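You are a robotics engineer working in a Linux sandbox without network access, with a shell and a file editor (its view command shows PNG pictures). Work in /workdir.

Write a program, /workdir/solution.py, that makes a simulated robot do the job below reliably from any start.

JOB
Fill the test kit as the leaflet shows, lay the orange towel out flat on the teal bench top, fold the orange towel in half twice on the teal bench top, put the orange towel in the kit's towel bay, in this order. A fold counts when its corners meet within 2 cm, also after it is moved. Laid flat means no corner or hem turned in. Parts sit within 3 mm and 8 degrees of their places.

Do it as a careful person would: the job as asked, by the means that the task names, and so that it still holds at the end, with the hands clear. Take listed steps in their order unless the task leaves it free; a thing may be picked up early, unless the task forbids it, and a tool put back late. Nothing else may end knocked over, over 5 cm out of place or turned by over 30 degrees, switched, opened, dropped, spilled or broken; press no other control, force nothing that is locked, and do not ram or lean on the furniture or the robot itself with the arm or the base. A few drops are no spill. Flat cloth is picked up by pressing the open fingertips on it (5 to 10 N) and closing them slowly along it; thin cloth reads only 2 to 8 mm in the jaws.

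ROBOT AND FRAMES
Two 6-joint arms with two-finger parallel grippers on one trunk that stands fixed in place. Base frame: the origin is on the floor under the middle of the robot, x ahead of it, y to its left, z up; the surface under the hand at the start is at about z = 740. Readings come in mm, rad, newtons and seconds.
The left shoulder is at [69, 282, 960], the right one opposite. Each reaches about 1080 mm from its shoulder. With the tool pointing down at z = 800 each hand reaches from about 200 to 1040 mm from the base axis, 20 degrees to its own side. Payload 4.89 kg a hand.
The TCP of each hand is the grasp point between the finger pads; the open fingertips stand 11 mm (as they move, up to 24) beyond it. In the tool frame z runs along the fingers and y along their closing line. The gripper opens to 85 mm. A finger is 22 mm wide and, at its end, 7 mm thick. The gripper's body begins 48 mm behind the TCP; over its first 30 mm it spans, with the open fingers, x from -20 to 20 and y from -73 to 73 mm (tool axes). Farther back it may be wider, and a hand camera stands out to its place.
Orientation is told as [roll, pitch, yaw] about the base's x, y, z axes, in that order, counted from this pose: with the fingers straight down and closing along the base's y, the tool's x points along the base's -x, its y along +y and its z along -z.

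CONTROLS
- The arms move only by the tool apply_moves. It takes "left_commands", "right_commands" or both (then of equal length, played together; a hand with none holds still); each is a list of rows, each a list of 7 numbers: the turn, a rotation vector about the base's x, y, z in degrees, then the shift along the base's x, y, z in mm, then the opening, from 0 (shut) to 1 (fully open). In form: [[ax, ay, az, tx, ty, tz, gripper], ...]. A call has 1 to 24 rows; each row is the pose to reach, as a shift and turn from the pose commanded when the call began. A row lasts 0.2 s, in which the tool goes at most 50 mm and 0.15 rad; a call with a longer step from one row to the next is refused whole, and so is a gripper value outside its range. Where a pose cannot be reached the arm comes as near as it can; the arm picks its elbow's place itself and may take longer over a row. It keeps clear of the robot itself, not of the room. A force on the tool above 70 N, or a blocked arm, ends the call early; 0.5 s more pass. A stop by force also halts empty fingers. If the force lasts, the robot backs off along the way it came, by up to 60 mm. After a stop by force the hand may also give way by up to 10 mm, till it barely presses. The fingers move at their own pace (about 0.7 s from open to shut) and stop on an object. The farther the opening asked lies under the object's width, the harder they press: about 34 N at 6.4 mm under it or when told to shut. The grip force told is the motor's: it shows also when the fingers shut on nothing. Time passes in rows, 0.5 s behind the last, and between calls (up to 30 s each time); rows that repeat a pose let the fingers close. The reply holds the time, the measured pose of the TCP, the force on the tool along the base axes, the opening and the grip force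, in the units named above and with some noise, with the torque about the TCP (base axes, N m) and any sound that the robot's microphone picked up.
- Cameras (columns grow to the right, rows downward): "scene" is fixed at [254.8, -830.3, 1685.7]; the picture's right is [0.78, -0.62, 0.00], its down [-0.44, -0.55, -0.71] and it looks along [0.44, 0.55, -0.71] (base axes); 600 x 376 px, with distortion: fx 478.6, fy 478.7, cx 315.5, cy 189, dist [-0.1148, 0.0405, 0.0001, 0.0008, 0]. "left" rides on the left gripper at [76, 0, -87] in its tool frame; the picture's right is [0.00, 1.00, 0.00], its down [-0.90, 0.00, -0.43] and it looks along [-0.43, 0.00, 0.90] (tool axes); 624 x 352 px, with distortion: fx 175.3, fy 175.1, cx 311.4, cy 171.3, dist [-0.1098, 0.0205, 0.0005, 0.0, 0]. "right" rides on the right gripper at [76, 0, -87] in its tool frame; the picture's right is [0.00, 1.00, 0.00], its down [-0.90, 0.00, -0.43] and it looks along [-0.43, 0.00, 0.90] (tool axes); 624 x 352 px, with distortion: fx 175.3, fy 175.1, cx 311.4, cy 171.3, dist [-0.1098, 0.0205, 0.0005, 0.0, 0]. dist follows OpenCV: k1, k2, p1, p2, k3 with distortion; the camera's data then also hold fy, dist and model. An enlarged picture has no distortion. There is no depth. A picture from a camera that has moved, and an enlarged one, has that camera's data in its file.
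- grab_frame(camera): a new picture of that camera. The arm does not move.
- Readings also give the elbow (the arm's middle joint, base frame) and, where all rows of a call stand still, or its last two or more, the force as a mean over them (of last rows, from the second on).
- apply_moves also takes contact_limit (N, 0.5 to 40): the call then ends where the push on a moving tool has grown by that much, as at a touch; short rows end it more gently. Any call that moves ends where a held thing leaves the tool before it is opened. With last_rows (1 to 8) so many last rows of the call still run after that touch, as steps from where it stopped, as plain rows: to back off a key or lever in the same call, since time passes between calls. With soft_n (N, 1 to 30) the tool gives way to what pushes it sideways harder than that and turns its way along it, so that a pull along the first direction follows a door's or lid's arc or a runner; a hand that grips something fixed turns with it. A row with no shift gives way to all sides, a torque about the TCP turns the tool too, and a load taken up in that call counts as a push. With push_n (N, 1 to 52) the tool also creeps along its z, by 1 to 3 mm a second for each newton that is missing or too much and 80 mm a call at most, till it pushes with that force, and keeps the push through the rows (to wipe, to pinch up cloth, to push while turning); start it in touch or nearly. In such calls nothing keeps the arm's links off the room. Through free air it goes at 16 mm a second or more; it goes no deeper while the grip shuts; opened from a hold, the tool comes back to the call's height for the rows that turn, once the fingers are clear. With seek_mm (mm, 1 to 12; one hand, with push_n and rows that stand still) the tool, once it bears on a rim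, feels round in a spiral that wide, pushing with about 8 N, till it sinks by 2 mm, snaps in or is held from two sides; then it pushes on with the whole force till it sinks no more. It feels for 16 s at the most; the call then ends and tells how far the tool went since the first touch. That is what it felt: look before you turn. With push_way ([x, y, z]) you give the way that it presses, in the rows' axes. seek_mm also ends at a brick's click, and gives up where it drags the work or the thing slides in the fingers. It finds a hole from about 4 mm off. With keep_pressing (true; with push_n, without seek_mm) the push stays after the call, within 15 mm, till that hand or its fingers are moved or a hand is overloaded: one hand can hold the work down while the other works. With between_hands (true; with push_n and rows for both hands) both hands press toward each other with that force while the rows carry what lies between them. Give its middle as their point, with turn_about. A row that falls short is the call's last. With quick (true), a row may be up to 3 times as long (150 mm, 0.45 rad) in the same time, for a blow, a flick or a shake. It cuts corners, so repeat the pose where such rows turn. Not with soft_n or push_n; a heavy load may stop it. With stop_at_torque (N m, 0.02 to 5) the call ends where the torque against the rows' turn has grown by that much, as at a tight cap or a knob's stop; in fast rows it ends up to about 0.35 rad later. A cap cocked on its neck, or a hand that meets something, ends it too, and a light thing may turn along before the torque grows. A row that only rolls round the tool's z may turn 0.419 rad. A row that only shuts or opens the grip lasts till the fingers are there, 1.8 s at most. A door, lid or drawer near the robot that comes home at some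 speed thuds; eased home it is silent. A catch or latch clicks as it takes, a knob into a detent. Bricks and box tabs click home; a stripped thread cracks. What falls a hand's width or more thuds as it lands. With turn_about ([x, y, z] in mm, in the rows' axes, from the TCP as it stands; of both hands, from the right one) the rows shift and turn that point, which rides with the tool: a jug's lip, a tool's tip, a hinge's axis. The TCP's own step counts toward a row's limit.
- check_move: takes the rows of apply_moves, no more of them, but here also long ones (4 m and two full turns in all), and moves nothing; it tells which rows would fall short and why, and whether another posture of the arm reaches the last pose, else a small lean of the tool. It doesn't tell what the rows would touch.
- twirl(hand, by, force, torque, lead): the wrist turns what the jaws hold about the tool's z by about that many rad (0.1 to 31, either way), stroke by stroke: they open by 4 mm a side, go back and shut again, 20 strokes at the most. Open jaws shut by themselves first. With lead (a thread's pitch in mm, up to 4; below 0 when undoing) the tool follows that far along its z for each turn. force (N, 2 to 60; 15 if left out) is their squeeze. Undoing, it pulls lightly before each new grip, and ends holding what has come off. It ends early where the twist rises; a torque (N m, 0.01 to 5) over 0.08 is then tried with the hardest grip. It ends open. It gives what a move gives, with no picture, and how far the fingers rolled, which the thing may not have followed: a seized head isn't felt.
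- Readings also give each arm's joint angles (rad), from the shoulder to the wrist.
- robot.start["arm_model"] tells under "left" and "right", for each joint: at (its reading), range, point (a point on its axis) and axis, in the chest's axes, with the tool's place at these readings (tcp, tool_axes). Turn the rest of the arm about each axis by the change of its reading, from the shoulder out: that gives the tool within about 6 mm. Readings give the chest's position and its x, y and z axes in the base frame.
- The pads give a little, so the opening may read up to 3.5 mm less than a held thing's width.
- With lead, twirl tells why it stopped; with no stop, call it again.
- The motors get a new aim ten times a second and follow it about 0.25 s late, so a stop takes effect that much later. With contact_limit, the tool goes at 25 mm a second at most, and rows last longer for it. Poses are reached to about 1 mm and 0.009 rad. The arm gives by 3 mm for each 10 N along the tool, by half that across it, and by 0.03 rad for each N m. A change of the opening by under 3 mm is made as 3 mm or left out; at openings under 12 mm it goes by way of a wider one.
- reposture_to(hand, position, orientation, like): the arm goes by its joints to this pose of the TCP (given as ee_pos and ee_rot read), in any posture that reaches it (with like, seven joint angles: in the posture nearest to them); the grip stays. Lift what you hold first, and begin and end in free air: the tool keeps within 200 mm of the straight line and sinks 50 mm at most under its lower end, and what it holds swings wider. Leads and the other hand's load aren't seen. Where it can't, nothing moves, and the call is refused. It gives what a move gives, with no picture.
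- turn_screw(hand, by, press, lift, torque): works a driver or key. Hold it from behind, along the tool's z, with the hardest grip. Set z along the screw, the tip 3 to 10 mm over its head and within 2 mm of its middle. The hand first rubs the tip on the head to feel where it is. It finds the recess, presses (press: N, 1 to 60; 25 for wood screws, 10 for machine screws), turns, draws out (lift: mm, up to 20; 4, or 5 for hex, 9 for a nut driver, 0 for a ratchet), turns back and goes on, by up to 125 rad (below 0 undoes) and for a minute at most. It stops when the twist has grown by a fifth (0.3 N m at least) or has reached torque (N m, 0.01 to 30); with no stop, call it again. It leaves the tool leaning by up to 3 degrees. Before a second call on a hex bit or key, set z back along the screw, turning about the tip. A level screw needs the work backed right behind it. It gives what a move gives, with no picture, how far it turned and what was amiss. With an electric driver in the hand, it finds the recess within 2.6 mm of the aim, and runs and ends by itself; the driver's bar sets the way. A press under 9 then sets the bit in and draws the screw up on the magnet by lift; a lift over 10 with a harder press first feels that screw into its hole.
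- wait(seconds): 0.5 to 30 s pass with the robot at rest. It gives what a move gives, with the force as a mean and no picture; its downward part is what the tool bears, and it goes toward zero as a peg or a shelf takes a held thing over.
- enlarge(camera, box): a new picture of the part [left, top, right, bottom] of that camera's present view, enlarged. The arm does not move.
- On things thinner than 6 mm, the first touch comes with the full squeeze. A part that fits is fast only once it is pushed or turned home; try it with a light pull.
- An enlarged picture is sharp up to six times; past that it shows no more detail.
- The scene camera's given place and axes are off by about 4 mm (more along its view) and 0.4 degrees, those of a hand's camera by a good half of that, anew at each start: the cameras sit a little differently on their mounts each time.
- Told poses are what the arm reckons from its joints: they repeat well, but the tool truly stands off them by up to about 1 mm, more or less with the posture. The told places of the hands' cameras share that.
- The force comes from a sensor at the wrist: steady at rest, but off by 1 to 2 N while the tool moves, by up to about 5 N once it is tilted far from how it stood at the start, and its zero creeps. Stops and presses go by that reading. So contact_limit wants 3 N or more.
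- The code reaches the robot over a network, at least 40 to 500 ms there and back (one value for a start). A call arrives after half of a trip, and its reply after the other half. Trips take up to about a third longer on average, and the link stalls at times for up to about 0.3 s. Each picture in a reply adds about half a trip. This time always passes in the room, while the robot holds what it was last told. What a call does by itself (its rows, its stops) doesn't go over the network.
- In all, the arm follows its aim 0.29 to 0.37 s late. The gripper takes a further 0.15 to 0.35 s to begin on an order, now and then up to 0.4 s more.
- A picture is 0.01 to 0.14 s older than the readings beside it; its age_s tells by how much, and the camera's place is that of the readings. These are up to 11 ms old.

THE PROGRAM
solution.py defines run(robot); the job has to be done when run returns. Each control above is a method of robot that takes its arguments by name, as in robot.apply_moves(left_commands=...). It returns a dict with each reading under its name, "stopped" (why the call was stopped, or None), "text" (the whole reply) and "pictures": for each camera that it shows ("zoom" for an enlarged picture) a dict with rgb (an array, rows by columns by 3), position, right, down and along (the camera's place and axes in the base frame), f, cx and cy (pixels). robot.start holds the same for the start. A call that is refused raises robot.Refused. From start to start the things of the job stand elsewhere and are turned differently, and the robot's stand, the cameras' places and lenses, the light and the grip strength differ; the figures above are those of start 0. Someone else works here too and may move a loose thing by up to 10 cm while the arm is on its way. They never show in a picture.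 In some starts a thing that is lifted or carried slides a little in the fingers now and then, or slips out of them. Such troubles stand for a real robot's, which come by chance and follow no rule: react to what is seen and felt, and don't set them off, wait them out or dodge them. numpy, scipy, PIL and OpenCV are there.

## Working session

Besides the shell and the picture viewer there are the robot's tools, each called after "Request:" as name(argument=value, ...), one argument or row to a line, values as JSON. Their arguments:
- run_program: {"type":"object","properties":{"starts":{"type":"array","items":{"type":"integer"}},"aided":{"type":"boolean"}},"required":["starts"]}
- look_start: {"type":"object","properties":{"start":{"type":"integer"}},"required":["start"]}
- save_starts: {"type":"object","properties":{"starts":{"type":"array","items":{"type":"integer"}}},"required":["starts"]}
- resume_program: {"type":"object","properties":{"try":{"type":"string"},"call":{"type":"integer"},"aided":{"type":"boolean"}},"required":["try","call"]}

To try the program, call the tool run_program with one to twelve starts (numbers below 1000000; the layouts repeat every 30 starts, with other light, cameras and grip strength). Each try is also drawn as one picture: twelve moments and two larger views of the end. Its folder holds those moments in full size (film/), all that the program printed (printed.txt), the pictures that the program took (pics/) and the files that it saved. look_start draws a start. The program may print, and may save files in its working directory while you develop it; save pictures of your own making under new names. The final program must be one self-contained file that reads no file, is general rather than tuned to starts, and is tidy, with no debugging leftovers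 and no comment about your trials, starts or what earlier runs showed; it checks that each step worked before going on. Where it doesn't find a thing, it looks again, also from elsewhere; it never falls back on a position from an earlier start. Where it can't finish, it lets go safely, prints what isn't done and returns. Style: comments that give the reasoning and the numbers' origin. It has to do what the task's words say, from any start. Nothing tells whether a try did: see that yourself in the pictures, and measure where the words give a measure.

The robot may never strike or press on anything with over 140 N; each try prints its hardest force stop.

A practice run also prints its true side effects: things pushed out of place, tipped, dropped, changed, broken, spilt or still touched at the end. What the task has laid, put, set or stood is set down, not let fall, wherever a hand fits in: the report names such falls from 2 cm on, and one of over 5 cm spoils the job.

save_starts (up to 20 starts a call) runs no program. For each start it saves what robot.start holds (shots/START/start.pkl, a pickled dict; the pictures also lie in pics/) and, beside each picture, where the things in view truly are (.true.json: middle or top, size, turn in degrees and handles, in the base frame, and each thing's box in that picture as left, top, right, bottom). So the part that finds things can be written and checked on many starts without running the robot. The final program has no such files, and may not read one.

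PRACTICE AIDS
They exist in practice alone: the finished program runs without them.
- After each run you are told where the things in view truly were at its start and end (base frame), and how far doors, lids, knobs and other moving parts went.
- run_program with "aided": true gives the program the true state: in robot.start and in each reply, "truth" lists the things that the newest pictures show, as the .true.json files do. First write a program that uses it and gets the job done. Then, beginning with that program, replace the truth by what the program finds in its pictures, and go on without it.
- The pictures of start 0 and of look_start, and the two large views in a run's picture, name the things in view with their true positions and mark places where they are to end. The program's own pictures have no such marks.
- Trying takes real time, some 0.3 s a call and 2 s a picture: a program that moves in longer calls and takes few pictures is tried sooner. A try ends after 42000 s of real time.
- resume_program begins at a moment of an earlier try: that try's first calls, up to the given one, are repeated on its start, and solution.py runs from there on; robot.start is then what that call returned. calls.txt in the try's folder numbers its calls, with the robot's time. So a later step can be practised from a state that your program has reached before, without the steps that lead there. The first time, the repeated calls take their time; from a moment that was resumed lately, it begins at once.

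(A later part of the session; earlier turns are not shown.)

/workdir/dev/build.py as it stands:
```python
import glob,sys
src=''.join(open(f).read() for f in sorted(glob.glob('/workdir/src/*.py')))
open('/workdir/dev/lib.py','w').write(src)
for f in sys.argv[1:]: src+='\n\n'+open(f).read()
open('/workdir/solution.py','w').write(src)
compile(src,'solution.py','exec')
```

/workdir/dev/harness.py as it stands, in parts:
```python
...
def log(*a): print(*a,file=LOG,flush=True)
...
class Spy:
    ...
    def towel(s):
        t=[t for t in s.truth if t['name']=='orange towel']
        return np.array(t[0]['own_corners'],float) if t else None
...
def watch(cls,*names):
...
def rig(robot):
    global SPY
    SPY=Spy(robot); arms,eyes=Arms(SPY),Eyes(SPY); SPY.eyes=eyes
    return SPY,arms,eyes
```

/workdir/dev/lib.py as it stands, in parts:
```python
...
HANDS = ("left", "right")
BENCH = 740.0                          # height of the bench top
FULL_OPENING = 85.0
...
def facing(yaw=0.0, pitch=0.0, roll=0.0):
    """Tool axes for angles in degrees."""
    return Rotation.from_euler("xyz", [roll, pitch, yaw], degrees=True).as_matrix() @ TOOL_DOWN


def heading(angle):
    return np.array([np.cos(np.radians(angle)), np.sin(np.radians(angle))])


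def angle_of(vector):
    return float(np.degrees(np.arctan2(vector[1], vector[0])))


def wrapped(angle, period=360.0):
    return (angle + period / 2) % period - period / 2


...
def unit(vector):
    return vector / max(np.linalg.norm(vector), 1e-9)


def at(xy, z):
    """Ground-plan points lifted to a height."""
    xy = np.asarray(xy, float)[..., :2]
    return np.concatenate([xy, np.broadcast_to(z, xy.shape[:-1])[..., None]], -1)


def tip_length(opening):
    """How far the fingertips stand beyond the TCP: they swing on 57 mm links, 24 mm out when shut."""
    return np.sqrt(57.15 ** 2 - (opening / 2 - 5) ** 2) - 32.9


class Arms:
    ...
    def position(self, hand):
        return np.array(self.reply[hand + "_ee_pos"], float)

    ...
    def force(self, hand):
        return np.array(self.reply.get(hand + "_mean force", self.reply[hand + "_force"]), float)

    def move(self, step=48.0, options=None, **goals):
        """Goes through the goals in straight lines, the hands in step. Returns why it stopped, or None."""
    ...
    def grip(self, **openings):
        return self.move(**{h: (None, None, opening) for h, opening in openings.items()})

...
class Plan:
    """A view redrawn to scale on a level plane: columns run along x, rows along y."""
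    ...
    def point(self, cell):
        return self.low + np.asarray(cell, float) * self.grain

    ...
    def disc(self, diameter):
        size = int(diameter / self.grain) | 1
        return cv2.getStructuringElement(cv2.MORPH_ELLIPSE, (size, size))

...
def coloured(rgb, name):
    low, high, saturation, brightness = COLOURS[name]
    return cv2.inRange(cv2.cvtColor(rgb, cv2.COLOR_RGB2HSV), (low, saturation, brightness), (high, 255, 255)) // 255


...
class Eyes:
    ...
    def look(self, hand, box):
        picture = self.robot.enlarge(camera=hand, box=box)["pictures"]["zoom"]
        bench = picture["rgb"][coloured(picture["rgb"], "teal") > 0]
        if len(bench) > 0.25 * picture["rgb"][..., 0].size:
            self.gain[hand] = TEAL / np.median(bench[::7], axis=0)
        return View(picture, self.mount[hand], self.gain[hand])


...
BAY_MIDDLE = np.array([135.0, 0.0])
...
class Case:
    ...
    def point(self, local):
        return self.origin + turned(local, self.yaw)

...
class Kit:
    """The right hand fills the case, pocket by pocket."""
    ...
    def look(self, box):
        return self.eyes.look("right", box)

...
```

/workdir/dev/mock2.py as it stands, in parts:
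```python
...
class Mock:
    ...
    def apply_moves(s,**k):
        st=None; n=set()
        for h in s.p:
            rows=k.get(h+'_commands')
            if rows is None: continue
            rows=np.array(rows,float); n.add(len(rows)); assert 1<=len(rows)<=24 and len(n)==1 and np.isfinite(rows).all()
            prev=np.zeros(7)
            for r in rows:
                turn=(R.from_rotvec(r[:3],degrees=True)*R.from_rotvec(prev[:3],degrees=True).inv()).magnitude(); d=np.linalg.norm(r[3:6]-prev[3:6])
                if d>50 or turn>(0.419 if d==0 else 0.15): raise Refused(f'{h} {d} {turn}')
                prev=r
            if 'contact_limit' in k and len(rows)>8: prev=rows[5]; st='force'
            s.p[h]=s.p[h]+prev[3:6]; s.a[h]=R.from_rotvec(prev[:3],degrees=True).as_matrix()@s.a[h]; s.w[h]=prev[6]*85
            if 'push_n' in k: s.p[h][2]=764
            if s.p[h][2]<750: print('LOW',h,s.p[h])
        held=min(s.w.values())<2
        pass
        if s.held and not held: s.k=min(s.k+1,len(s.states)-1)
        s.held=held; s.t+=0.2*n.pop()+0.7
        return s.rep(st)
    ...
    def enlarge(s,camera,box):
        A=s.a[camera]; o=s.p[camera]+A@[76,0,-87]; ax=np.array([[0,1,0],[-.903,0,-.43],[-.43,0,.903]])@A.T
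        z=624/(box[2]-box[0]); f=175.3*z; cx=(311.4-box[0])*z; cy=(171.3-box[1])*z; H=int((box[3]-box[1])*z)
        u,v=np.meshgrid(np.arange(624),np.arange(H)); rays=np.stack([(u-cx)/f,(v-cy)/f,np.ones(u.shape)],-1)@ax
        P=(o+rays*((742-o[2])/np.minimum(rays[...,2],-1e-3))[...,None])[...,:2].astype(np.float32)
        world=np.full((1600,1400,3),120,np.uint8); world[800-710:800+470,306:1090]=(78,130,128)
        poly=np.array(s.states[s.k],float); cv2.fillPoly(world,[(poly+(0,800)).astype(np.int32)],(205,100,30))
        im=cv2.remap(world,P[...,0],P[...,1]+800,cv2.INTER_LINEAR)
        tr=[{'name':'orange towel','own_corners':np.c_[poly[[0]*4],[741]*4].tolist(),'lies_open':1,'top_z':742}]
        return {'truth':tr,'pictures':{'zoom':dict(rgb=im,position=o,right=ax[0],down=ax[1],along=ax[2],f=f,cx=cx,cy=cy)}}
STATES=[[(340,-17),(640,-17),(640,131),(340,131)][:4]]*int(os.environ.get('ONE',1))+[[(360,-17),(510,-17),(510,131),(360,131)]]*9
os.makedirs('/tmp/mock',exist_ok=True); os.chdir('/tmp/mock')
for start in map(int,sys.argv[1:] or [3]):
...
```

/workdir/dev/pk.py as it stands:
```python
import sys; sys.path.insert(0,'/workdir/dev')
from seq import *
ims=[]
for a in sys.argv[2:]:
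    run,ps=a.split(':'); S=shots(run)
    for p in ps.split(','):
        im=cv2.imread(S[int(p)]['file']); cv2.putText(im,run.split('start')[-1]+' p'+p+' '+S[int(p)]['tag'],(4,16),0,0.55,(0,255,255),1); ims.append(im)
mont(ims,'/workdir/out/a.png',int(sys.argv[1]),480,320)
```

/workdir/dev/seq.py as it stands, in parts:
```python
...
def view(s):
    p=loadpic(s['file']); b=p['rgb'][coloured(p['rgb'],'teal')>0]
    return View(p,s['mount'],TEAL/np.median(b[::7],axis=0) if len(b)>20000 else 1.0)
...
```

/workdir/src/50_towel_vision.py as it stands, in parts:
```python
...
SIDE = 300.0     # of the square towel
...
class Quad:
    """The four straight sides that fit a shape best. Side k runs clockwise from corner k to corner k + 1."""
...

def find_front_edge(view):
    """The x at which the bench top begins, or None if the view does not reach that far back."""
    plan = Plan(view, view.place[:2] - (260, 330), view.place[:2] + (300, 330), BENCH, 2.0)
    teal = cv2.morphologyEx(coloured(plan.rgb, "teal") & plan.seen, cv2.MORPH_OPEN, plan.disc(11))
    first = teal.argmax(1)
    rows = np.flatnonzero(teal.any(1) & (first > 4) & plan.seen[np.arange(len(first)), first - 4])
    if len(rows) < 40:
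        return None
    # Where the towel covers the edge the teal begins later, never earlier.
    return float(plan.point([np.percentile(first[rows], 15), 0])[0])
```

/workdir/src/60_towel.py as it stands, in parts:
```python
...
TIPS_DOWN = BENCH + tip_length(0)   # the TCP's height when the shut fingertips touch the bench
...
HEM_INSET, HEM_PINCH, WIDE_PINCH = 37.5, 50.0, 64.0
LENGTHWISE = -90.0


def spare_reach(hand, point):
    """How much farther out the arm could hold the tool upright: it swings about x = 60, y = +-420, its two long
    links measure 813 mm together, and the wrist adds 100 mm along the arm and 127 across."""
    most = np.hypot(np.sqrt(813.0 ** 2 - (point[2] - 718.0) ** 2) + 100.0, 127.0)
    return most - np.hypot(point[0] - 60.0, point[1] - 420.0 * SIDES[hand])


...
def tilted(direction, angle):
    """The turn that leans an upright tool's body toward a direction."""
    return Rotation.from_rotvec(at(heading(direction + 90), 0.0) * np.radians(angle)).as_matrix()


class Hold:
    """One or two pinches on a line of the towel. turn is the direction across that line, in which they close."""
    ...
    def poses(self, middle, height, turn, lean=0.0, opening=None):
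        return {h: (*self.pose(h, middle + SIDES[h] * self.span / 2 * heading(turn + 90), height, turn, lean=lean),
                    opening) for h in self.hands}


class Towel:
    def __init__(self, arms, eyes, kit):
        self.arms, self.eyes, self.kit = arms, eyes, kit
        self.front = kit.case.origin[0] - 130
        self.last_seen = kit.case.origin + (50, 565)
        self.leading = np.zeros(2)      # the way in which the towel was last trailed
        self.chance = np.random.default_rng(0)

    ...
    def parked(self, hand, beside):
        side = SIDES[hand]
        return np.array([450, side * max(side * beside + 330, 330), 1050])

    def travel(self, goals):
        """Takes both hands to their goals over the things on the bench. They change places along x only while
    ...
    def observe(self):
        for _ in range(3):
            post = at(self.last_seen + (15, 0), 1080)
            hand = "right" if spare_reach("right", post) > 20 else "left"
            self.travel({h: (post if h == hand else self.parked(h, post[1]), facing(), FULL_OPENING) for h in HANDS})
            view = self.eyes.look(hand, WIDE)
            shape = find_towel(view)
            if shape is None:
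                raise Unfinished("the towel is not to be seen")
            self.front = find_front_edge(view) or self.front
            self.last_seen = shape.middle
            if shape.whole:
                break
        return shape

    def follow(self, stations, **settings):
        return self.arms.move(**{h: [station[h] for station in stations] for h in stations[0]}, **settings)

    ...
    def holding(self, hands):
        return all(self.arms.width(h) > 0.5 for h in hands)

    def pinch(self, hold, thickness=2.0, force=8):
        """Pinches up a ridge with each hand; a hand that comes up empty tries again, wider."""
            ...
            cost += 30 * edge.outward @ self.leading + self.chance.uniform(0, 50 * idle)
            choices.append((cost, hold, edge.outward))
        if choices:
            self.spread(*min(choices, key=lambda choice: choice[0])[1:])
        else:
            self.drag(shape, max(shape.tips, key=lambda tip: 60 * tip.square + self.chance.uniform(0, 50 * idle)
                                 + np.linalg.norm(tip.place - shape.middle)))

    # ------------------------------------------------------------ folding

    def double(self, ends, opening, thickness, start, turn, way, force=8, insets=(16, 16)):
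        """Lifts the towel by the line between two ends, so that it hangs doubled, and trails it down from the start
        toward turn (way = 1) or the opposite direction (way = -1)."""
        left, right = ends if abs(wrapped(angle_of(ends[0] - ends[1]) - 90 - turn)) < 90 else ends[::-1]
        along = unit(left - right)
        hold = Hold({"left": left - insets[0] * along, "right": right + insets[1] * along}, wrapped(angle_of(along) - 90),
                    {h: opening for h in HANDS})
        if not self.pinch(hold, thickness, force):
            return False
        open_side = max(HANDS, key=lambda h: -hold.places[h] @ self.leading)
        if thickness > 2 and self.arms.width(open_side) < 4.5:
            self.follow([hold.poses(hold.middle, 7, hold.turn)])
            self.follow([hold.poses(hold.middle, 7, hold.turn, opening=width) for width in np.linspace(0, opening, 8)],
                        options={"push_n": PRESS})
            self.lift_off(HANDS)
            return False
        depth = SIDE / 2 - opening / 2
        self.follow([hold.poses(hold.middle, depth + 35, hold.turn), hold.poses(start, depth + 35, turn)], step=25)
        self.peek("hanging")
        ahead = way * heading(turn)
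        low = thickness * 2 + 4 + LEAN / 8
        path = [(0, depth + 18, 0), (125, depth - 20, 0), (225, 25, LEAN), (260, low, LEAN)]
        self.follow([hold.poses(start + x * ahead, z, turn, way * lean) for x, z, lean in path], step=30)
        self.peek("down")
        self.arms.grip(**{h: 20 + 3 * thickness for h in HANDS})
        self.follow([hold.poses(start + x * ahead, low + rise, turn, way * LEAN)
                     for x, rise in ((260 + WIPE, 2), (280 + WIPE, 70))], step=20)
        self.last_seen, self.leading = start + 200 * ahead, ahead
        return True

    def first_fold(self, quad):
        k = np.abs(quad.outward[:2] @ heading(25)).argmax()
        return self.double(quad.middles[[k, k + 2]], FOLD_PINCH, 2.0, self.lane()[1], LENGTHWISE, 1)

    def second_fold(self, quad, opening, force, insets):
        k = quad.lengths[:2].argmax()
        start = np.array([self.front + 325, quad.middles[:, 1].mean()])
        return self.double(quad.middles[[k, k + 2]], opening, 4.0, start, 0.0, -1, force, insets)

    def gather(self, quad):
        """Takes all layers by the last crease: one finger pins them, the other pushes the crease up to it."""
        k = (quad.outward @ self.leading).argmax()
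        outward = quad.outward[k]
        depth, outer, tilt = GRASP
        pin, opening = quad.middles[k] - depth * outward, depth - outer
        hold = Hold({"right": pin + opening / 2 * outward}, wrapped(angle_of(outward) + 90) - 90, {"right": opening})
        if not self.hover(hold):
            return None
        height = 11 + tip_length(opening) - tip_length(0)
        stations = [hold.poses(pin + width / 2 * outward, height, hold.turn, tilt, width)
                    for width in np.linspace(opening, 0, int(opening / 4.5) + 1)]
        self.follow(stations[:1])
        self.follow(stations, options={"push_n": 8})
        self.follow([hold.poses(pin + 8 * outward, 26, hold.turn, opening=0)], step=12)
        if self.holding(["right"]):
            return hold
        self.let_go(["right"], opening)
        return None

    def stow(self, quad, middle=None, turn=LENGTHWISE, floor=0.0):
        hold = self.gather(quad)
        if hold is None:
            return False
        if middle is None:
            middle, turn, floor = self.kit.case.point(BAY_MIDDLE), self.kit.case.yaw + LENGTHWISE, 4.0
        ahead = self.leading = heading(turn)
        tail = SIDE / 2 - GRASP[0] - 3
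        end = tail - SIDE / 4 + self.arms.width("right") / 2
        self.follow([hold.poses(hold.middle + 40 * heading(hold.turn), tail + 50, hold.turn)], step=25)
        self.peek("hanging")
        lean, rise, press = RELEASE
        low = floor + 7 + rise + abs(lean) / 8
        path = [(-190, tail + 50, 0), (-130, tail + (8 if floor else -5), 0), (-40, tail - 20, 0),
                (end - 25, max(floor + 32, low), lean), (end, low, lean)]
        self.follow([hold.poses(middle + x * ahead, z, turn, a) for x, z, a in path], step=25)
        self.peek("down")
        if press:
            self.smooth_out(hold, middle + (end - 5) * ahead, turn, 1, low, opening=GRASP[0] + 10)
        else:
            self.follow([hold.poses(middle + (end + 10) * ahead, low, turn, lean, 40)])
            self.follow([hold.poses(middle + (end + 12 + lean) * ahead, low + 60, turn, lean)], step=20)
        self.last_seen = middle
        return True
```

```bash
cd /workdir; cp src/60_towel.py dev/60_towel_old.py; python3 - <<'E'
s=open('src/60_towel.py').read()
i=s.index("    # ------------------------------------------------------------ folding")
s=s[:i]+'''    # ------------------------------------------------------------ folding

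    def first_fold(self, quad):
        """Lifts the towel by its midline, so that it hangs doubled, and trails it down toward the robot."""
        k = np.abs(quad.outward[:2, 1]).argmax()
        left, right = sorted(quad.middles[[k, k + 2]], key=lambda end: -end[1])
        along = unit(left - right)
        hold = Hold({"left": left - 16 * along, "right": right + 16 * along}, wrapped(angle_of(along) - 90),
                    {h: HEM_PINCH for h in HANDS})
        if not self.pinch(hold):
            return False
        depth = SIDE / 2 - HEM_PINCH / 2
        start = np.array([self.front + 335, self.left_edge - 190])
        while spare_reach("right", at(start - (0, hold.span / 2), TIPS_DOWN + depth + 35)) < 15:
            start[1] -= 5
        self.follow([hold.poses(hold.middle, depth + 35, hold.turn), hold.poses(start, depth + 35, 0)], step=25)
        self.follow([hold.poses(start - (x, 0), z, 0) for x, z in ((0, depth + 18), (125, depth - 20), (225, 25), (260, 8))],
                    step=30)
        self.arms.grip(left=26, right=26)
        self.follow([hold.poses(start - (x, 0), z, 0) for x, z in ((300, 10), (320, 78))], step=20)
        self.last_seen = start - (200, 0)
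        return True

    def push_to_edge(self, quad):
        """Pushes the folded towel by its right side till its left side overhangs the bench."""
        k = quad.outward[:, 1].argmin()
        length = np.linalg.norm(quad.middles[k] - quad.middles[k - 2])
        # The fingers' narrow sides, 11 mm from their middles, do the pushing.
        start = quad.middles[k] + 25 * quad.outward[k]
        end = np.array([(quad.middles[k, 0] + quad.middles[k - 2, 0]) / 2, self.left_edge + OVERHANG - length - 11])
        hold = Hold({"left": start}, wrapped(angle_of(quad.outward[k]) + 90), {"left": FULL_OPENING - 1})
        if not self.hover(hold):
            return
        touch = tip_length(FULL_OPENING - 1) - tip_length(0)
        self.follow([hold.poses(start, touch + 7, hold.turn)])
        self.follow([hold.poses(start, touch - 5, hold.turn)], step=2, options={"contact_limit": 3})
        touch = self.arms.position("left")[2] - TIPS_DOWN + max(self.arms.force("left")[2] - 2, 0) * 0.3
        self.follow([hold.poses(start + (end - start) * part, touch, hold.turn * max(1 - 1.5 * part, 0))
                     for part in (0.33, 0.67, 1)], step=16)
        self.peek("pushed")
        self.follow([hold.poses(end - (0, 10), touch + 4, 0), hold.poses(end - (0, 10), 80, 0)], step=25)
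        self.last_seen = end + (0, length / 2)

    def jaw(self, point, height, lean, opening=0.0, turn=90.0):
        """A goal for the left hand, leaning toward turn, with the tip of its lower finger that high over a point."""
        axes = tilted(turn, lean) @ facing(turn - 90)
        across = axes[:, 1] * np.sign(axes[2, 1])
        return at(point, BENCH + height) + across * opening / 2 - axes[:, 2] * tip_length(opening), axes, opening

    def take_edge(self, quad):
        """Takes all layers by the overhanging side: the lower finger comes up under them, then the upper one shuts."""
        k = quad.outward[:, 1].argmax()
        outward, turn = quad.outward[k], angle_of(quad.outward[k])
        seat = quad.middles[k] - BITE * outward
        hover = self.jaw(seat + 35 * outward, 70, EDGE_LEAN, 60, turn)
        if self.travel({"left": hover, "right": (self.parked("right", seat[1]), facing(), None)}):
            return None
        self.arms.move(left=[self.jaw(seat + out * outward, z, EDGE_LEAN, 60, turn) for out, z in ((35, -30), (0, -34))],
                       step=20, options={"contact_limit": 8})
        self.peek("under")
        self.arms.move(left=[self.jaw(seat, z, EDGE_LEAN, width, turn)
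                             for z, width in ((-15, 52), (1, 44), (2, 34), (2, 24), (2, 14), (2, 4))], step=10)
        self.arms.grip(left=0)
        self.peek("held")
        return (seat, turn) if self.holding(["left"]) else None

    def second_fold(self, quad):
        taken = self.take_edge(quad)
        if taken is None:
            return False
        seat, turn = taken
        far = quad.middles[quad.outward[:, 1].argmin()]
        crease = far + SIDE / 2 * heading(turn)
        for s, z, lean in FOLD_PATH:
            self.arms.move(left=self.jaw(crease + s * heading(turn), z, lean, 0, turn), step=20)
            self.peek("fold")
        end = crease + s * heading(turn)
        self.arms.move(left=[self.jaw(end, z, lean, width, turn) for width in (12, 24, 34)])
        self.peek("open")
        self.arms.move(left=[self.jaw(end - out * heading(turn), z + up, lean, 34, turn) for out, up in ((35, 0), (50, 70))], step=12)
        self.last_seen = (far + crease) / 2
        return True

    def stow(self, quad):
        taken = self.take_edge(quad)
        if taken is None:
            return False
        seat, turn = taken
        bay, along = self.kit.case.point(BAY_MIDDLE), 90 + self.kit.case.yaw
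        self.arms.move(left=[self.jaw(seat - s * heading(turn), z, EDGE_LEAN, 0, turn) for s, z in ((35, 60), (90, 125), (110, 185))],
                       right=[(self.parked("right", bay[1]), None, None)] * 3, step=30)
        self.peek("hanging")
        self.arms.move(left=self.jaw(bay, 185, EDGE_LEAN, 0, along), step=35)
        for s, z, lean in STOW_PATH:
            self.arms.move(left=self.jaw(bay + s * heading(along), 4 + z, lean, 0, along), step=20)
            self.peek("stow")
        end = bay + s * heading(along)
        self.arms.move(left=[self.jaw(end, 4 + z, lean, width, along) for width in (14, 26, 36)])
        self.peek("open")
        self.arms.move(left=[self.jaw(end + out * heading(along), 4 + z + up, lean, 36, along) for out, up in ((28, 12), (50, 80))], step=12)
        self.last_seen = bay
        return True
'''
s=s.replace('''LENGTHWISE = -90.0
''','''LENGTHWISE = -90.0
OVERHANG, BITE, EDGE_LEAN = 36.0, 17.0, 45.0
FOLD_PATH = [(90, 58, 35), (10, 118, 0.1), (-50, 100, -25), (-98, 55, -38), (-128, 12, -38)]
STOW_PATH = [(-45, 165, 45), (-48, 120, 45), (0, 82, 45), (38, 42, 42), (55, 16, 35)]
''')
s=s.replace('''        self.last_seen = kit.case.origin + (50, 565)
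''','''        self.left_edge = kit.case.origin[1] + 900
        self.last_seen = kit.case.origin + (50, 565)
''')
s=s.replace('''            self.front = find_front_edge(view) or self.front
''','''            self.front = find_bench_edge(view, 180) or self.front
            self.left_edge = find_bench_edge(view, 90) or self.left_edge
''')
open('src/60_towel.py','w').write(s)
s=open('src/50_towel_vision.py').read()
i=s.index("def find_front_edge")
s=s[:i]+'''def find_bench_edge(view, direction):
    """The x of the bench's front edge (direction 180) or the y of its left edge (90); None if it is not in view."""
    axis, sign = (0, -1) if direction == 180 else (1, 1)
    plan = Plan(view, view.place[:2] - (300, 330), view.place[:2] + (300, 330), BENCH, 2.0)
    teal = cv2.morphologyEx(coloured(plan.rgb, "teal") & plan.seen, cv2.MORPH_OPEN, plan.disc(11))
    # Each row runs from outside of the bench inward.
    teal, seen = (teal, plan.seen) if axis == 0 else (teal.T[:, ::-1], plan.seen.T[:, ::-1])
    first = teal.argmax(1)
    rows = np.flatnonzero(teal.any(1) & (first > 4) & seen[np.arange(len(first)), first - 4])
    if len(rows) < 40:
        return None
    # Where the towel covers the edge the teal begins later, never earlier.
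    depth = (np.percentile(first[rows], 15) - 0.5) * plan.grain
    return float(plan.low[axis] + (depth if sign < 0 else (teal.shape[1] - 1) * plan.grain - depth))
'''
open('src/50_towel_vision.py','w').write(s)
E
cat > dev/rs.py <<'E'
def resumed(robot,mount,case,front,near,leading):
    global TOUCH,PRESS,T,spy,arms,eyes
    TOUCH=(18,0,22); PRESS=6
    spy,arms,eyes=rig(robot); eyes.mount['right']=np.array(mount)
    watch(Towel,'observe','spread','drag','pinch','set_down','wipe_corner','first_fold','second_fold','push_to_edge','take_edge','stow')
    def peek(self,tag,box=[162,40,462,250]):
        old=spy.tag; spy.tag='peek '+tag; eyes.look('left',box); spy.tag=old; print(tag,arms.position('left').round(),rel(),arms.width('left'))
    Towel.peek=peek
    kit=Kit(arms,eyes); kit.case=Case(*case)
    T=Towel(arms,eyes,kit); T.front=front; T.last_seen=np.array(near,float); T.leading=np.array(leading,float)
def rel():
    C=spy.towel()
    return None if C is None else ((C-[0,0,740]).astype(int).tolist(),'gap',round(float(max(np.linalg.norm(a-b) for a in C for b in C))))
def see():
    sh=T.observe(); q=Quad(sh)
    m=('share',round(sh.share,3),'sides',q.lengths.round(),'blunt',q.blunt.round(),'rag',round(float(q.ragged)),'edge',round(T.left_edge),'over',round(q.middles[:,1].max()-T.left_edge),rel()); log(*m); print(*m)
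    return sh,q
M31=[1.671,-1.407,-4.330,0.000183,0.000125,-0.001691]
E
cat > dev/x11.py <<'E'
def run(robot):
    resumed(robot,M31,((437,-297),0),306,(497,-25),(0,-1))
    try:
        sh,q=see(); T.first_fold(q)
        for step in (T.second_fold,T.stow):
            sh,q=see()
            for _ in range(2):
                T.push_to_edge(q); sh,q=see()
                if q.middles[:,1].max()-T.left_edge>24: break
            if not step(q): break
        sh,q=see()
    except Exception: print(traceback.format_exc())
E
python3 dev/build.py dev/harness.py dev/rs.py dev/x11.py
python3 - <<'E'
s=open('/workdir/dev/mock2.py').read()
s=s.replace("world[800-710:800+470,306:1090]","world[800-560:800+623,306:1000]")
s=s.replace("if s.held and not held: s.k","if (s.held and not held) or k.get('contact_limit')==3: s.k")
s=s.replace("            if 'contact_limit' in k and len(rows)>8: prev=rows[5]; st='force'\n","")
i=s.index("STATES=["); j=s.index("os.makedirs")
s=s[:i]+"box=lambda a,b,c,d:[(a,c),(b,c),(b,d),(a,d)]\nSTATES=[box(345,640,-175,120),box(370,520,200,498),box(370,520,360,658),box(370,520,360,510),box(370,520,508,658),box(500,650,-370,-220)]\n"+s[j:]
open('/workdir/dev/mock2.py','w').write(s)
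E
python3 dev/mock2.py 3 | cut -c1-200; cut -c1-150 /tmp/mock/log.txt | grep -v pic | head -70
```

```text
share 0.991 sides [298. 297. 298. 298.] blunt [1. 1. 0. 1.] rag 1 edge 603 over -480 ([[345, -175, 1], [345, -175, 1], [345, -175, 1], [345, -175, 1]], 'gap', 0)
share 0.502 sides [298. 150. 298. 150.] blunt [1. 1. 1. 1.] rag 0 edge 623 over -125 ([[370, 200, 1], [370, 200, 1], [370, 200, 1], [370, 200, 1]], 'gap', 0)
LOW left [444.93131578 175.02750098 745.65596974]
LOW left [444.93131578 350.02750098 745.7       ]
pushed [445. 350. 746.] ([[370, 360, 1], [370, 360, 1], [370, 360, 1], [370, 360, 1]], 'gap', 0) 84.0
share 0.502 sides [299. 150. 298. 150.] blunt [1. 1. 1. 1.] rag 1 edge 624 over 35 ([[370, 360, 1], [370, 360, 1], [370, 360, 1], [370, 360, 1]], 'gap', 0)
LOW left [444.98171899 633.43452211 740.28891771]
under [445. 633. 740.] ([[370, 360, 1], [370, 360, 1], [370, 360, 1], [370, 360, 1]], 'gap', 0) 60.00000000000001
held [445. 657. 760.] ([[370, 360, 1], [370, 360, 1], [370, 360, 1], [370, 360, 1]], 'gap', 0) 6.0
fold [445. 614. 818.] ([[370, 360, 1], [370, 360, 1], [370, 360, 1], [370, 360, 1]], 'gap', 0) 6.0
fold [445. 520. 882.] ([[370, 360, 1], [370, 360, 1], [370, 360, 1], [370, 360, 1]], 'gap', 0) 6.0
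fold [445. 450. 862.] ([[370, 360, 1], [370, 360, 1], [370, 360, 1], [370, 360, 1]], 'gap', 0) 6.0
fold [445. 397. 814.] ([[370, 360, 1], [370, 360, 1], [370, 360, 1], [370, 360, 1]], 'gap', 0) 6.0
fold [445. 367. 771.] ([[370, 360, 1], [370, 360, 1], [370, 360, 1], [370, 360, 1]], 'gap', 0) 6.0
open [445. 381. 781.] ([[370, 360, 1], [370, 360, 1], [370, 360, 1], [370, 360, 1]], 'gap', 0) 34.0
share 0.253 sides [150. 150. 150. 150.] blunt [1. 1. 1. 1.] rag 0 edge 624 over -114 ([[370, 360, 1], [370, 360, 1], [370, 360, 1], [370, 360, 1]], 'gap', 0)
LOW left [444.93975227 335.05498157 745.65596974]
LOW left [444.93975227 499.05498157 745.7       ]
pushed [445. 499. 746.] ([[370, 508, 1], [370, 508, 1], [370, 508, 1], [370, 508, 1]], 'gap', 0) 84.0
share 0.254 sides [150. 150. 150. 150.] blunt [1. 1. 1. 1.] rag 1 edge 623 over 35 ([[370, 508, 1], [370, 508, 1], [370, 508, 1], [370, 508, 1]], 'gap', 0)
LOW left [444.9717406  633.38898001 740.28891771]
under [445. 633. 740.] ([[370, 508, 1], [370, 508, 1], [370, 508, 1], [370, 508, 1]], 'gap', 0) 60.00000000000001
held [445. 657. 760.] ([[370, 508, 1], [370, 508, 1], [370, 508, 1], [370, 508, 1]], 'gap', 0) 6.0
hanging [445. 548. 942.] ([[370, 508, 1], [370, 508, 1], [370, 508, 1], [370, 508, 1]], 'gap', 0) 6.0
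stow [ 572. -325.  926.] ([[370, 508, 1], [370, 508, 1], [370, 508, 1], [370, 508, 1]], 'gap', 0) 6.0
stow [ 572. -328.  881.] ([[370, 508, 1], [370, 508, 1], [370, 508, 1], [370, 508, 1]], 'gap', 0) 6.0
stow [ 572. -280.  843.] ([[370, 508, 1], [370, 508, 1], [370, 508, 1], [370, 508, 1]], 'gap', 0) 6.0
stow [ 572. -243.  804.] ([[370, 508, 1], [370, 508, 1], [370, 508, 1], [370, 508, 1]], 'gap', 0) 6.0
stow [ 572. -228.  780.] ([[370, 508, 1], [370, 508, 1], [370, 508, 1], [370, 508, 1]], 'gap', 0) 6.0
open [ 572. -244.  789.] ([[500, -370, 1], [500, -370, 1], [500, -370, 1], [500, -370, 1]], 'gap', 0) 36.0
share 0.258 sides [151. 150. 151. 152.] blunt [2. 0. 1. 1.] rag 1 edge 623 over -840 ([[500, -370, 1], [500, -370, 1], [500, -370, 1], [500, -370, 1]], 'gap', 0)
mock time 110 state 5
observe 
  #1 t3.1 r0 n12 L[450.0, 330.0, 1050.0] F[0, 0, 0] w85.0 R[512.0, -25.0, 1080.0] F[0, 0, 0] w85.0  
observe -> Shape
share 0.991 sides [298. 297. 298. 298.] blunt [1. 1. 0. 1.] rag 1 edge 603 over -480 ([[345, -175, 1], [345, -175, 1], [345, -175, 1], [345, -175, 1]]
first_fold Quad 
pinch ({'left': [489.9, 107.0], 'right': [489.8, -158.3]}, 0, {'left': 0.0, 'right': 0.0}, {'left': 50.0, 'right': 50.0}) 
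  #3 t6.6 r0 n14 L[489.9, 107.0, 854.0] F[0, 0, 0] w50.0 R[489.8, -158.3, 854.0] F[0, 0, 0] w50.0  
  #4 t7.7 r0 n2 L[489.9, 107.0, 767.6] F[0, 0, 0] w50.0 R[489.8, -158.3, 767.6] F[0, 0, 0] w50.0  
  #5 t10.2 r0 n9 push_n=8 L[489.9, 107.0, 764.0] F[0, 0, 0] w6.0 R[489.8, -158.3, 764.0] F[0, 0, 0] w6.0  
  #6 t11.3 r0 n2 L[490.0, 107.0, 784.0] F[0, 0, 0] w6.0 R[489.9, -158.4, 784.0] F[0, 0, 0] w6.0  
pinch -> True
  #7 t16.8 r0 n24 L[634.9, 510.7, 924.0] F[0, 0, 0] w6.0 R[634.9, 245.3, 924.0] F[0, 0, 0] w6.0  
  #8 t20.1 r0 n13 L[374.9, 510.7, 772.0] F[0, 0, 0] w6.0 R[374.9, 245.3, 772.0] F[0, 0, 0] w6.0  
  #9 t21.0 r0 n1 L[374.9, 510.7, 772.0] F[0, 0, 0] w26.000000000000004 R[374.9, 245.3, 772.0] F[0, 0, 0] w26.000000000000004  
  #10 t23.1 r0 n7 L[314.9, 510.7, 842.0] F[0, 0, 0] w26.000000000000004 R[314.9, 245.3, 842.0] F[0, 0, 0] w26.000000000000004  
first_fold -> True
observe 
  #11 t27.0 r0 n16 L[449.9, 378.0, 1080.0] F[0, 0, 0] w85.0 R[450.0, -330.0, 1050.0] F[0, 0, 0] w85.0  
observe -> Shape
share 0.502 sides [298. 150. 298. 150.] blunt [1. 1. 1. 1.] rag 0 edge 623 over -125 ([[370, 200, 1], [370, 200, 1], [370, 200, 1], [370, 200, 1]], 'g
push_to_edge Quad 
  #13 t30.5 r1 n14 L[444.9, 175.0, 854.0] F[0, 0, 0] w84.0 R[450.0, -330.0, 1050.0] F[0, 0, 0] w85.0  
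  #14 t31.8 r1 n3 L[444.9, 175.0, 757.7] F[0, 0, 0] w84.0  
  #15 t33.7 r1 n6 contact_limit=3 L[444.9, 175.0, 745.7] F[0, 0, 0] w84.0  
  #16 t36.8 r1 n12 L[444.9, 350.0, 745.7] F[0, 0, 0] w84.0  
  #18 t38.5 r1 n5 L[444.9, 340.0, 844.0] F[0, 0, 0] w84.0  
observe 
  #19 t42.0 r1 n14 L[459.9, 499.0, 1080.0] F[0, 0, 0] w85.0 R[450.0, -330.0, 1050.0] F[0, 0, 0] w85.0  
observe -> Shape
share 0.502 sides [299. 150. 298. 150.] blunt [1. 1. 1. 1.] rag 1 edge 624 over 35 ([[370, 360, 1], [370, 360, 1], [370, 360, 1], [370, 360, 1]], 'gap
second_fold Quad 
take_edge Quad 
  #21 t44.7 r1 n10 L[445.0, 668.4, 844.3] F[0, 0, 0] w60.00000000000001 R[450.0, -330.0, 1050.0] F[0, 0, 0] w85.0  
  #22 t46.8 r1 n7 contact_limit=8 L[445.0, 633.4, 740.3] F[0, 0, 0] w60.00000000000001  
  #24 t49.1 r1 n8 L[445.0, 657.2, 760.5] F[0, 0, 0] w6.0  
  #25 t50.0 r1 n1 L[445.0, 657.2, 760.5] F[0, 0, 0] w6.0  
take_edge -> [[444.9, 641.6], 90.04]
  #27 t51.5 r1 n4 L[444.8, 613.8, 817.7] F[0, 0, 0] w6.0  
  #29 t53.4 r1 n6 L[444.8, 520.1, 882.0] F[0, 0, 0] w6.0  
  #31 t54.9 r1 n4 L[444.9, 449.9, 861.8] F[0, 0, 0] w6.0  
  #33 t56.4 r1 n4 L[444.9, 397.2, 813.9] F[0, 0, 0] w6.0  
  #35 t57.7 r1 n3 L[445.0, 367.2, 770.9] F[0, 0, 0] w6.0  
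  #37 t59.0 r1 n3 L[444.9, 381.3, 780.6] F[0, 0, 0] w34.0  
  #39 t61.5 r1 n9 L[445.0, 331.3, 850.6] F[0, 0, 0] w34.0  
second_fold -> True
observe 
  #40 t64.0 r1 n9 L[459.9, 435.0, 1080.0] F[0, 0, 0] w85.0 R[450.0, -330.0, 1050.0] F[0, 0, 0] w85.0  
observe -> Shape
share 0.253 sides [150. 150. 150. 150.] blunt [1. 1. 1. 1.] rag 0 edge 624 over -114 ([[370, 360, 1], [370, 360, 1], [370, 360, 1], [370, 360, 1]], 'g
push_to_edge Quad 
  #42 t67.5 r1 n14 L[444.9, 335.1, 854.0] F[0, 0, 0] w84.0 R[450.0, -330.0, 1050.0] F[0, 0, 0] w85.0  
  #43 t68.8 r1 n3 L[444.9, 335.1, 757.7] F[0, 0, 0] w84.0  
  #44 t70.7 r1 n6 contact_limit=3 L[444.9, 335.1, 745.7] F[0, 0, 0] w84.0  
  #45 t73.8 r1 n12 L[444.9, 499.1, 745.7] F[0, 0, 0] w84.0  
  #47 t75.5 r1 n5 L[444.9, 489.1, 844.0] F[0, 0, 0] w84.0  
observe 
  #48 t79.0 r1 n14 L[459.9, 574.1, 1080.0] F[0, 0, 0] w85.0 R[450.0, -330.0, 1050.0] F[0, 0, 0] w85.0  
observe -> Shape
share 0.254 sides [150. 150. 150. 150.] blunt [1. 1. 1. 1.] rag 1 edge 623 over 35 ([[370, 508, 1], [370, 508, 1], [370, 508, 1], [370, 508, 1]], 'gap
stow Quad 
take_edge Quad 
  #50 t81.5 r2 n9 L[445.0, 668.4, 844.3] F[0, 0, 0] w60.00000000000001 R[450.0, -330.0, 1050.0] F[0, 0, 0] w85.0  
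  #51 t83.6 r2 n7 contact_limit=8 L[445.0, 633.4, 740.3] F[0, 0, 0] w60.00000000000001  
  #53 t85.9 r2 n8 L[445.0, 657.2, 760.5] F[0, 0, 0] w6.0  
  #54 t86.8 r2 n1 L[445.0, 657.2, 760.5] F[0, 0, 0] w6.0  
take_edge -> [[444.9, 641.5], 90.0]
  #56 t90.7 r2 n16 L[445.0, 548.5, 942.0] F[0, 0, 0] w6.0 R[450.0, -627.0, 1050.0] F[0, 0, 0] w85.0  
  #58 t96.2 r2 n24 L[572.0, -280.0, 942.0] F[0, 0, 0] w6.0  
  #59 t97.5 r2 n3 L[572.0, -325.0, 926.0] F[0, 0, 0] w6.0  
  #61 t98.8 r2 n3 L[572.0, -328.0, 881.0] F[0, 0, 0] w6.0  
```

```bash
cd /workdir; python3 - <<'E'
s=open('src/60_towel.py').read()
s=s.replace("70, EDGE_LEAN, 60, turn)","70, EDGE_LEAN, 80, turn)").replace("z, EDGE_LEAN, 60, turn) for out","z, EDGE_LEAN, 80, turn) for out")
s=s.replace("((-15, 52), (1, 44), (2, 34), (2, 24), (2, 14), (2, 4))","((-15, 66), (1, 50), (2, 38), (2, 26), (2, 14), (2, 0))")
open('src/60_towel.py','w').write(s)
E
python3 dev/build.py dev/harness.py dev/rs.py dev/x11.py; python3 dev/mock2.py 3 | tail -2 | cut -c1-200
```

```text
share 0.258 sides [151. 150. 151. 152.] blunt [2. 0. 1. 1.] rag 1 edge 623 over -840 ([[500, -370, 1], [500, -370, 1], [500, -370, 1], [500, -370, 1]], 'gap', 0)
mock time 110 state 5
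```

Request:
resume_program(
  try="017_start31",
  call=160,
  aided=true,
)

```text
start 31: the program ran to its end; ended at 388 s after 73 calls; force stops 0; side effects: none; picture: runs/021_start31/film.png
truly, at the start (base frame, mm): blue test gauge middle [652.0, 85.0, 755.0], turned 90.0 degrees; green test gauge middle [481.0, -119.0, 755.0], turned 121.0 degrees; red test gauge middle [544.0, -23.0, 755.0], turned -175.0 degrees; small test adapter middle [346.0, 92.0, 756.0], turned -11.0 degrees; test coupling middle [366.0, -61.0, 758.0], turned 129.0 degrees; medium test adapter middle [457.0, 152.0, 756.0], turned -38.0 degrees; test coupling middle [673.0, -120.0, 758.0], turned 51.0 degrees; large test adapter middle [436.0, -20.0, 756.0], turned -87.0 degrees; test coupling middle [429.0, 61.0, 758.0], turned 89.0 degrees; orange towel middle [522.0, 233.0, 755.0], its own corners [[570.0, 243.0, 741.0], [613.0, 189.0, 746.0], [436.0, 221.0, 741.0], [513.0, 322.0, 744.0]], 30% lying open; teal bench top top [650.0, 30.0, 740.0], turned -90.0 degrees; kit's towel bay top [572.0, -295.0, 744.0], turned -90.0 degrees; test kit leaflet middle [830.0, -134.0, 873.0], turned -88.0 degrees; test kit case middle [508.0, -295.0, 754.0], turned -90.0 degrees
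truly, at the end (base frame, mm): blue test gauge middle [437.0, -230.0, 767.0], turned -91.0 degrees; green test gauge middle [437.0, -297.0, 767.0], turned -89.0 degrees; red test gauge middle [437.0, -365.0, 767.0], turned -93.0 degrees; small test adapter middle [373.0, -245.0, 768.0], turned 25.0 degrees; test coupling middle [373.0, -346.0, 770.0], turned 129.0 degrees; medium test adapter middle [373.0, -312.0, 768.0], turned -39.0 degrees; test coupling middle [372.0, -280.0, 770.0], turned 49.0 degrees; large test adapter middle [373.0, -380.0, 768.0], turned -89.0 degrees; test coupling middle [373.0, -213.0, 770.0], turned 89.0 degrees; orange towel middle [574.0, -291.0, 750.0], its own corners [[643.0, -364.0, 745.0], [626.0, -333.0, 745.0], [645.0, -358.0, 755.0], [636.0, -368.0, 749.0]], 27% lying open; teal bench top top [650.0, 30.0, 740.0], turned -90.0 degrees; kit's towel bay top [572.0, -298.0, 744.0], turned -90.0 degrees; test kit case middle [508.0, -298.0, 754.0], turned -90.0 degrees; test kit leaflet middle [830.0, -134.0, 873.0], turned -88.0 degrees
nt [1. 1. 2. 1.] rag 4 edge 628 over 25 ([[507, 364, 3], [504, 365, 1], [513, 643, -21], [519, 649, -6]], 'gap', 285)
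under [443. 616. 743.] ([[507, 364, 3], [504, 365, 1], [513, 642, -21], [519, 649, -6]], 'gap', 285) 80.1
held [444. 652. 759.] ([[507, 368, 3], [504, 369, 1], [504, 649, -18], [512, 660, -3]], 'gap', 292) 14.1
fold [436. 624. 817.] ([[508, 370, 3], [505, 372, 1], [488, 632, 33], [494, 649, 51]], 'gap', 283) 14.1
fold [435. 531. 882.] ([[508, 370, 3], [505, 372, 1], [494, 556, 116], [503, 551, 137]], 'gap', 225) 14.1
fold [435. 460. 862.] ([[508, 370, 3], [505, 372, 1], [497, 490, 108], [481, 411, 97]], 'gap', 160) 14.1
fold [433. 408. 814.] ([[508, 370, 3], [505, 372, 1], [496, 439, 70], [483, 373, 35]], 'gap', 97) 14.1
fold [432. 378. 770.] ([[508, 367, 3], [505, 370, 1], [497, 403, 32], [503, 359, 13]], 'gap', 48) 14.1
open [433. 392. 780.] ([[509, 365, 3], [506, 369, 1], [501, 367, 29], [501, 360, 16]], 'gap', 29) 34.1
share 0.254 sides [152. 149. 151. 150.] blunt [2. 3. 3. 2.] rag 3 edge 629 over -118 ([[509, 365, 3], [506, 369, 1], [502, 360, 17], [504, 357, 3]], 'gap', 19)
pushed [431. 369. 752.] ([[508, 380, 3], [505, 383, 1], [502, 382, 16], [502, 379, 4]], 'gap', 15) 81.6
share 0.26 sides [151. 154. 150. 152.] blunt [2. 2. 2. 2.] rag 5 edge 627 over 25 ([[510, 497, 3], [507, 501, 1], [503, 498, 14], [504, 496, 4]], 'gap', 14)
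under [436. 616. 743.] ([[510, 497, 3], [507, 501, 1], [503, 498, 14], [504, 496, 4]], 'gap', 14) 80.3
held [436. 652. 760.] ([[511, 507, 3], [508, 511, 1], [505, 511, 14], [506, 507, 4]], 'gap', 13) 5.9
hanging [436. 543. 942.] ([[497, 524, 49], [483, 543, 47], [502, 509, 66], [496, 511, 52]], 'gap', 43) 4.8
stow [ 572. -325.  925.] ([[617, -338, 27], [617, -329, 29], [632, -347, 47], [623, -352, 32]], 'gap', 30) 4.8
stow [ 572. -328.  881.] ([[623, -348, 5], [624, -340, 5], [639, -375, 7], [633, -388, 5]], 'gap', 49) 4.8
stow [ 572. -279.  843.] ([[627, -348, 5], [624, -340, 5], [644, -384, 5], [631, -395, 5]], 'gap', 55) 4.8
stow [ 572. -243.  804.] ([[642, -339, 5], [627, -331, 5], [646, -369, 20], [635, -377, 19]], 'gap', 49) 4.8
stow [ 572. -228.  780.] ([[643, -364, 5], [626, -333, 5], [644, -360, 11], [635, -369, 8]], 'gap', 37) 4.8
open [ 572. -244.  789.] ([[643, -364, 5], [626, -333, 5], [644, -360, 14], [635, -369, 8]], 'gap', 37) 36.1
share 0.277 sides [158. 166. 153. 152.] blunt [3. 7. 6. 3.] rag 2 edge 627 over -835 ([[643, -364, 5], [626, -333, 5], [645, -358, 15], [636, -368, 9]], 'gap', 37)
```

```bash
cd /workdir; head -8 runs/021_start31/printed.txt | cut -c1-200; grep -E "^\s+#[0-9]+ t" runs/021_start31/log.txt | sed -n '9,70p' | cut -c1-150; python3 dev/pk.py 3 runs/021_start31:1,2,3,4,5,6,7,8,9,10,11,12
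```

```text
share 0.963 sides [290. 293. 298. 293.] blunt [1. 1. 2. 2.] rag 2 edge 603 over -482 ([[651, -171, 1], [356, -177, 1], [344, 118, 6], [640, 123, 1]], 'gap', 422)
share 0.491 sides [145. 300. 149. 294.] blunt [2. 8. 4. 0.] rag 3 edge 628 over -103 ([[509, 222, 3], [506, 227, 1], [503, 524, 1], [510, 517, 2]], 'gap', 302)
pushed [435. 356. 752.] ([[507, 365, 3], [503, 367, 1], [513, 643, -21], [519, 649, -6]], 'gap', 284) 81.6
share 0.47 sides [146. 282. 149. 282.] blunt [1. 1. 2. 1.] rag 4 edge 628 over 25 ([[507, 364, 3], [504, 365, 1], [513, 643, -21], [519, 649, -6]], 'gap', 285)
under [443. 616. 743.] ([[507, 364, 3], [504, 365, 1], [513, 642, -21], [519, 649, -6]], 'gap', 285) 80.1
held [444. 652. 759.] ([[507, 368, 3], [504, 369, 1], [504, 649, -18], [512, 660, -3]], 'gap', 292) 14.1
fold [436. 624. 817.] ([[508, 370, 3], [505, 372, 1], [488, 632, 33], [494, 649, 51]], 'gap', 283) 14.1
fold [435. 531. 882.] ([[508, 370, 3], [505, 372, 1], [494, 556, 116], [503, 551, 137]], 'gap', 225) 14.1
  #10 t284.4 r1650 n7 L[319.6, 504.2, 842.1] F[-0.6, 0.0, 0.0] w26.4 R[320.0, 241.7, 842.0] F[0.3, 0.1, -0.6] w26.4  
  #11 t288.4 r1660 n16 L[454.9, 373.1, 1080.3] F[-0.5, -0.1, 0.1] w85.1 R[450.3, -330.5, 1049.7] F[0.2, 0.4, 0.0] w85.1  
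  #13 t292.4 r1672 n14 L[434.0, 202.5, 854.3] F[-0.4, 0.0, 0.8] w85.1 R[450.3, -330.6, 1049.6] F[-0.1, 0.6, -0.6] w85.1  
  #14 t293.8 r1676 n3 L[434.8, 202.4, 757.5] F[-0.5, -0.1, 0.5] w85.1  
  #15 t295.6 r1682 n6 contact_limit=3 L[434.6, 202.5, 750.9] F[-0.5, 0.3, 2.0] w85.1 stopped in row 6 (left hand): the force on the tool changed by as
  #16 t298.8 r1712 n12 L[435.0, 356.0, 752.4] F[-0.5, -3.0, 4.2] w81.6  
  #18 t300.7 r1728 n5 L[435.0, 346.1, 844.1] F[-0.8, -0.4, -0.6] w84.0  
  #19 t304.3 r1738 n14 L[450.4, 504.6, 1079.8] F[-0.4, -0.4, -0.1] w84.0 R[450.4, -330.5, 1049.6] F[0.2, 0.4, -0.5] w85.1  
  #21 t307.3 r1750 n9 L[443.6, 650.8, 846.7] F[-1.6, -0.4, 2.0] w80.1 R[450.5, -330.4, 1049.6] F[0.1, 0.3, -0.4] w85.1  
  #22 t313.5 r1775 n7 contact_limit=8 L[443.3, 615.6, 742.8] F[-1.0, 0.2, 1.1] w80.1  
  #24 t316.8 r1819 n8 L[443.6, 652.4, 758.7] F[-1.3, 0.0, 1.5] w14.1  
  #25 t317.8 r1830 n1 L[443.6, 652.4, 758.7] F[-1.4, 0.0, 1.6] w14.1  
  #27 t319.6 r1851 n4 L[436.4, 624.0, 817.3] F[-1.5, -0.3, 1.0] w14.1  
  #29 t321.8 r1881 n6 L[434.9, 530.8, 882.3] F[-0.4, 0.3, 0.2] w14.1  
  #31 t323.5 r1898 n4 L[434.7, 460.4, 861.9] F[-0.2, 0.3, -1.0] w14.1  
  #33 t325.3 r1916 n4 L[433.2, 407.9, 813.6] F[0.3, 1.2, -1.3] w14.1  
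  #35 t326.9 r1937 n3 L[432.5, 378.3, 770.1] F[0.3, 1.4, -1.0] w14.1  
  #37 t328.4 r1954 n3 L[433.2, 391.8, 780.2] F[-0.1, 0.4, -1.0] w34.1  
  #39 t331.2 r1974 n9 L[431.6, 342.2, 850.3] F[0.2, 0.7, -1.6] w34.1  
  #40 t333.8 r1981 n9 L[448.7, 445.4, 1079.7] F[-0.6, 0.0, 0.2] w85.1 R[450.4, -330.5, 1049.6] F[0.5, -0.2, -0.5] w85.1  
  #42 t337.8 r1991 n14 L[431.6, 334.1, 853.9] F[-0.4, 0.0, 0.3] w85.1 R[450.4, -330.5, 1049.6] F[0.3, 0.1, -0.3] w85.1  
  #43 t339.2 r1994 n3 L[431.1, 333.5, 757.3] F[-0.3, -0.6, 0.5] w85.1  
  #44 t340.9 r1999 n6 contact_limit=3 L[431.2, 333.4, 751.8] F[-0.1, 0.0, 4.6] w82.5 stopped in row 6 (left hand): the force on the tool changed by as
  #45 t342.2 r2009 n12 L[431.1, 369.1, 752.3] F[-0.7, -1.7, 2.0] w81.6 stopped in row 3 (left hand): the held thing left the tool; the commanded pose 
  #47 t345.0 r2043 n9 L[431.4, 492.3, 843.9] F[-0.5, 0.0, 0.0] w84.5  
  #48 t348.6 r2052 n14 L[446.7, 577.8, 1079.8] F[-0.4, -0.6, 0.2] w84.5 R[450.4, -330.5, 1049.6] F[0.1, 0.4, -0.7] w85.1  
  #50 t351.7 r2063 n9 L[436.8, 650.7, 846.9] F[-1.3, -0.3, 1.9] w80.3 R[450.4, -330.5, 1049.6] F[0.2, 0.1, 0.1] w85.1  
  #51 t357.8 r2075 n7 contact_limit=8 L[436.0, 615.6, 743.3] F[-1.2, 0.8, 2.1] w80.3  
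  #53 t360.4 r2093 n8 L[436.2, 651.7, 760.1] F[-1.8, -1.0, 6.8] w5.9  
  #54 t361.4 r2105 n1 L[436.2, 651.7, 760.1] F[-1.7, -0.9, 7.1] w5.9  
  #56 t365.5 r2150 n16 L[435.8, 542.6, 942.2] F[-1.4, 0.3, 1.5] w4.8 R[450.0, -627.4, 1049.4] F[0.2, 0.8, -0.5] w85.1  
  #58 t371.5 r2208 n24 L[571.7, -280.0, 942.0] F[-1.4, 0.4, 1.5] w4.8  
  #59 t372.9 r2221 n3 L[572.1, -325.2, 925.4] F[-1.5, 0.6, 1.4] w4.8  
  #61 t374.4 r2236 n3 L[571.7, -327.9, 880.9] F[-1.2, 0.1, 1.9] w4.8  
  #63 t376.2 r2255 n4 L[572.5, -279.2, 842.8] F[-1.5, 0.4, 1.3] w4.8  
  #65 t377.7 r2271 n3 L[571.9, -243.0, 803.6] F[-1.3, 0.3, 1.5] w4.8  
  #67 t379.1 r2287 n2 L[572.2, -228.0, 780.0] F[-1.2, -0.1, 2.4] w4.8  
  #69 t380.6 r2306 n3 L[572.0, -243.5, 788.9] F[-1.2, 0.3, 1.2] w36.1  
  #71 t383.4 r2323 n9 L[572.3, -193.2, 869.0] F[-1.4, -0.2, 0.9] w36.1  
  #72 t387.3 r2330 n15 L[449.9, 330.0, 1050.4] F[-0.7, 0.0, 0.0] w85.1 R[587.2, -297.2, 1079.1] F[0.2, -0.2, -0.6] w85.1  
```

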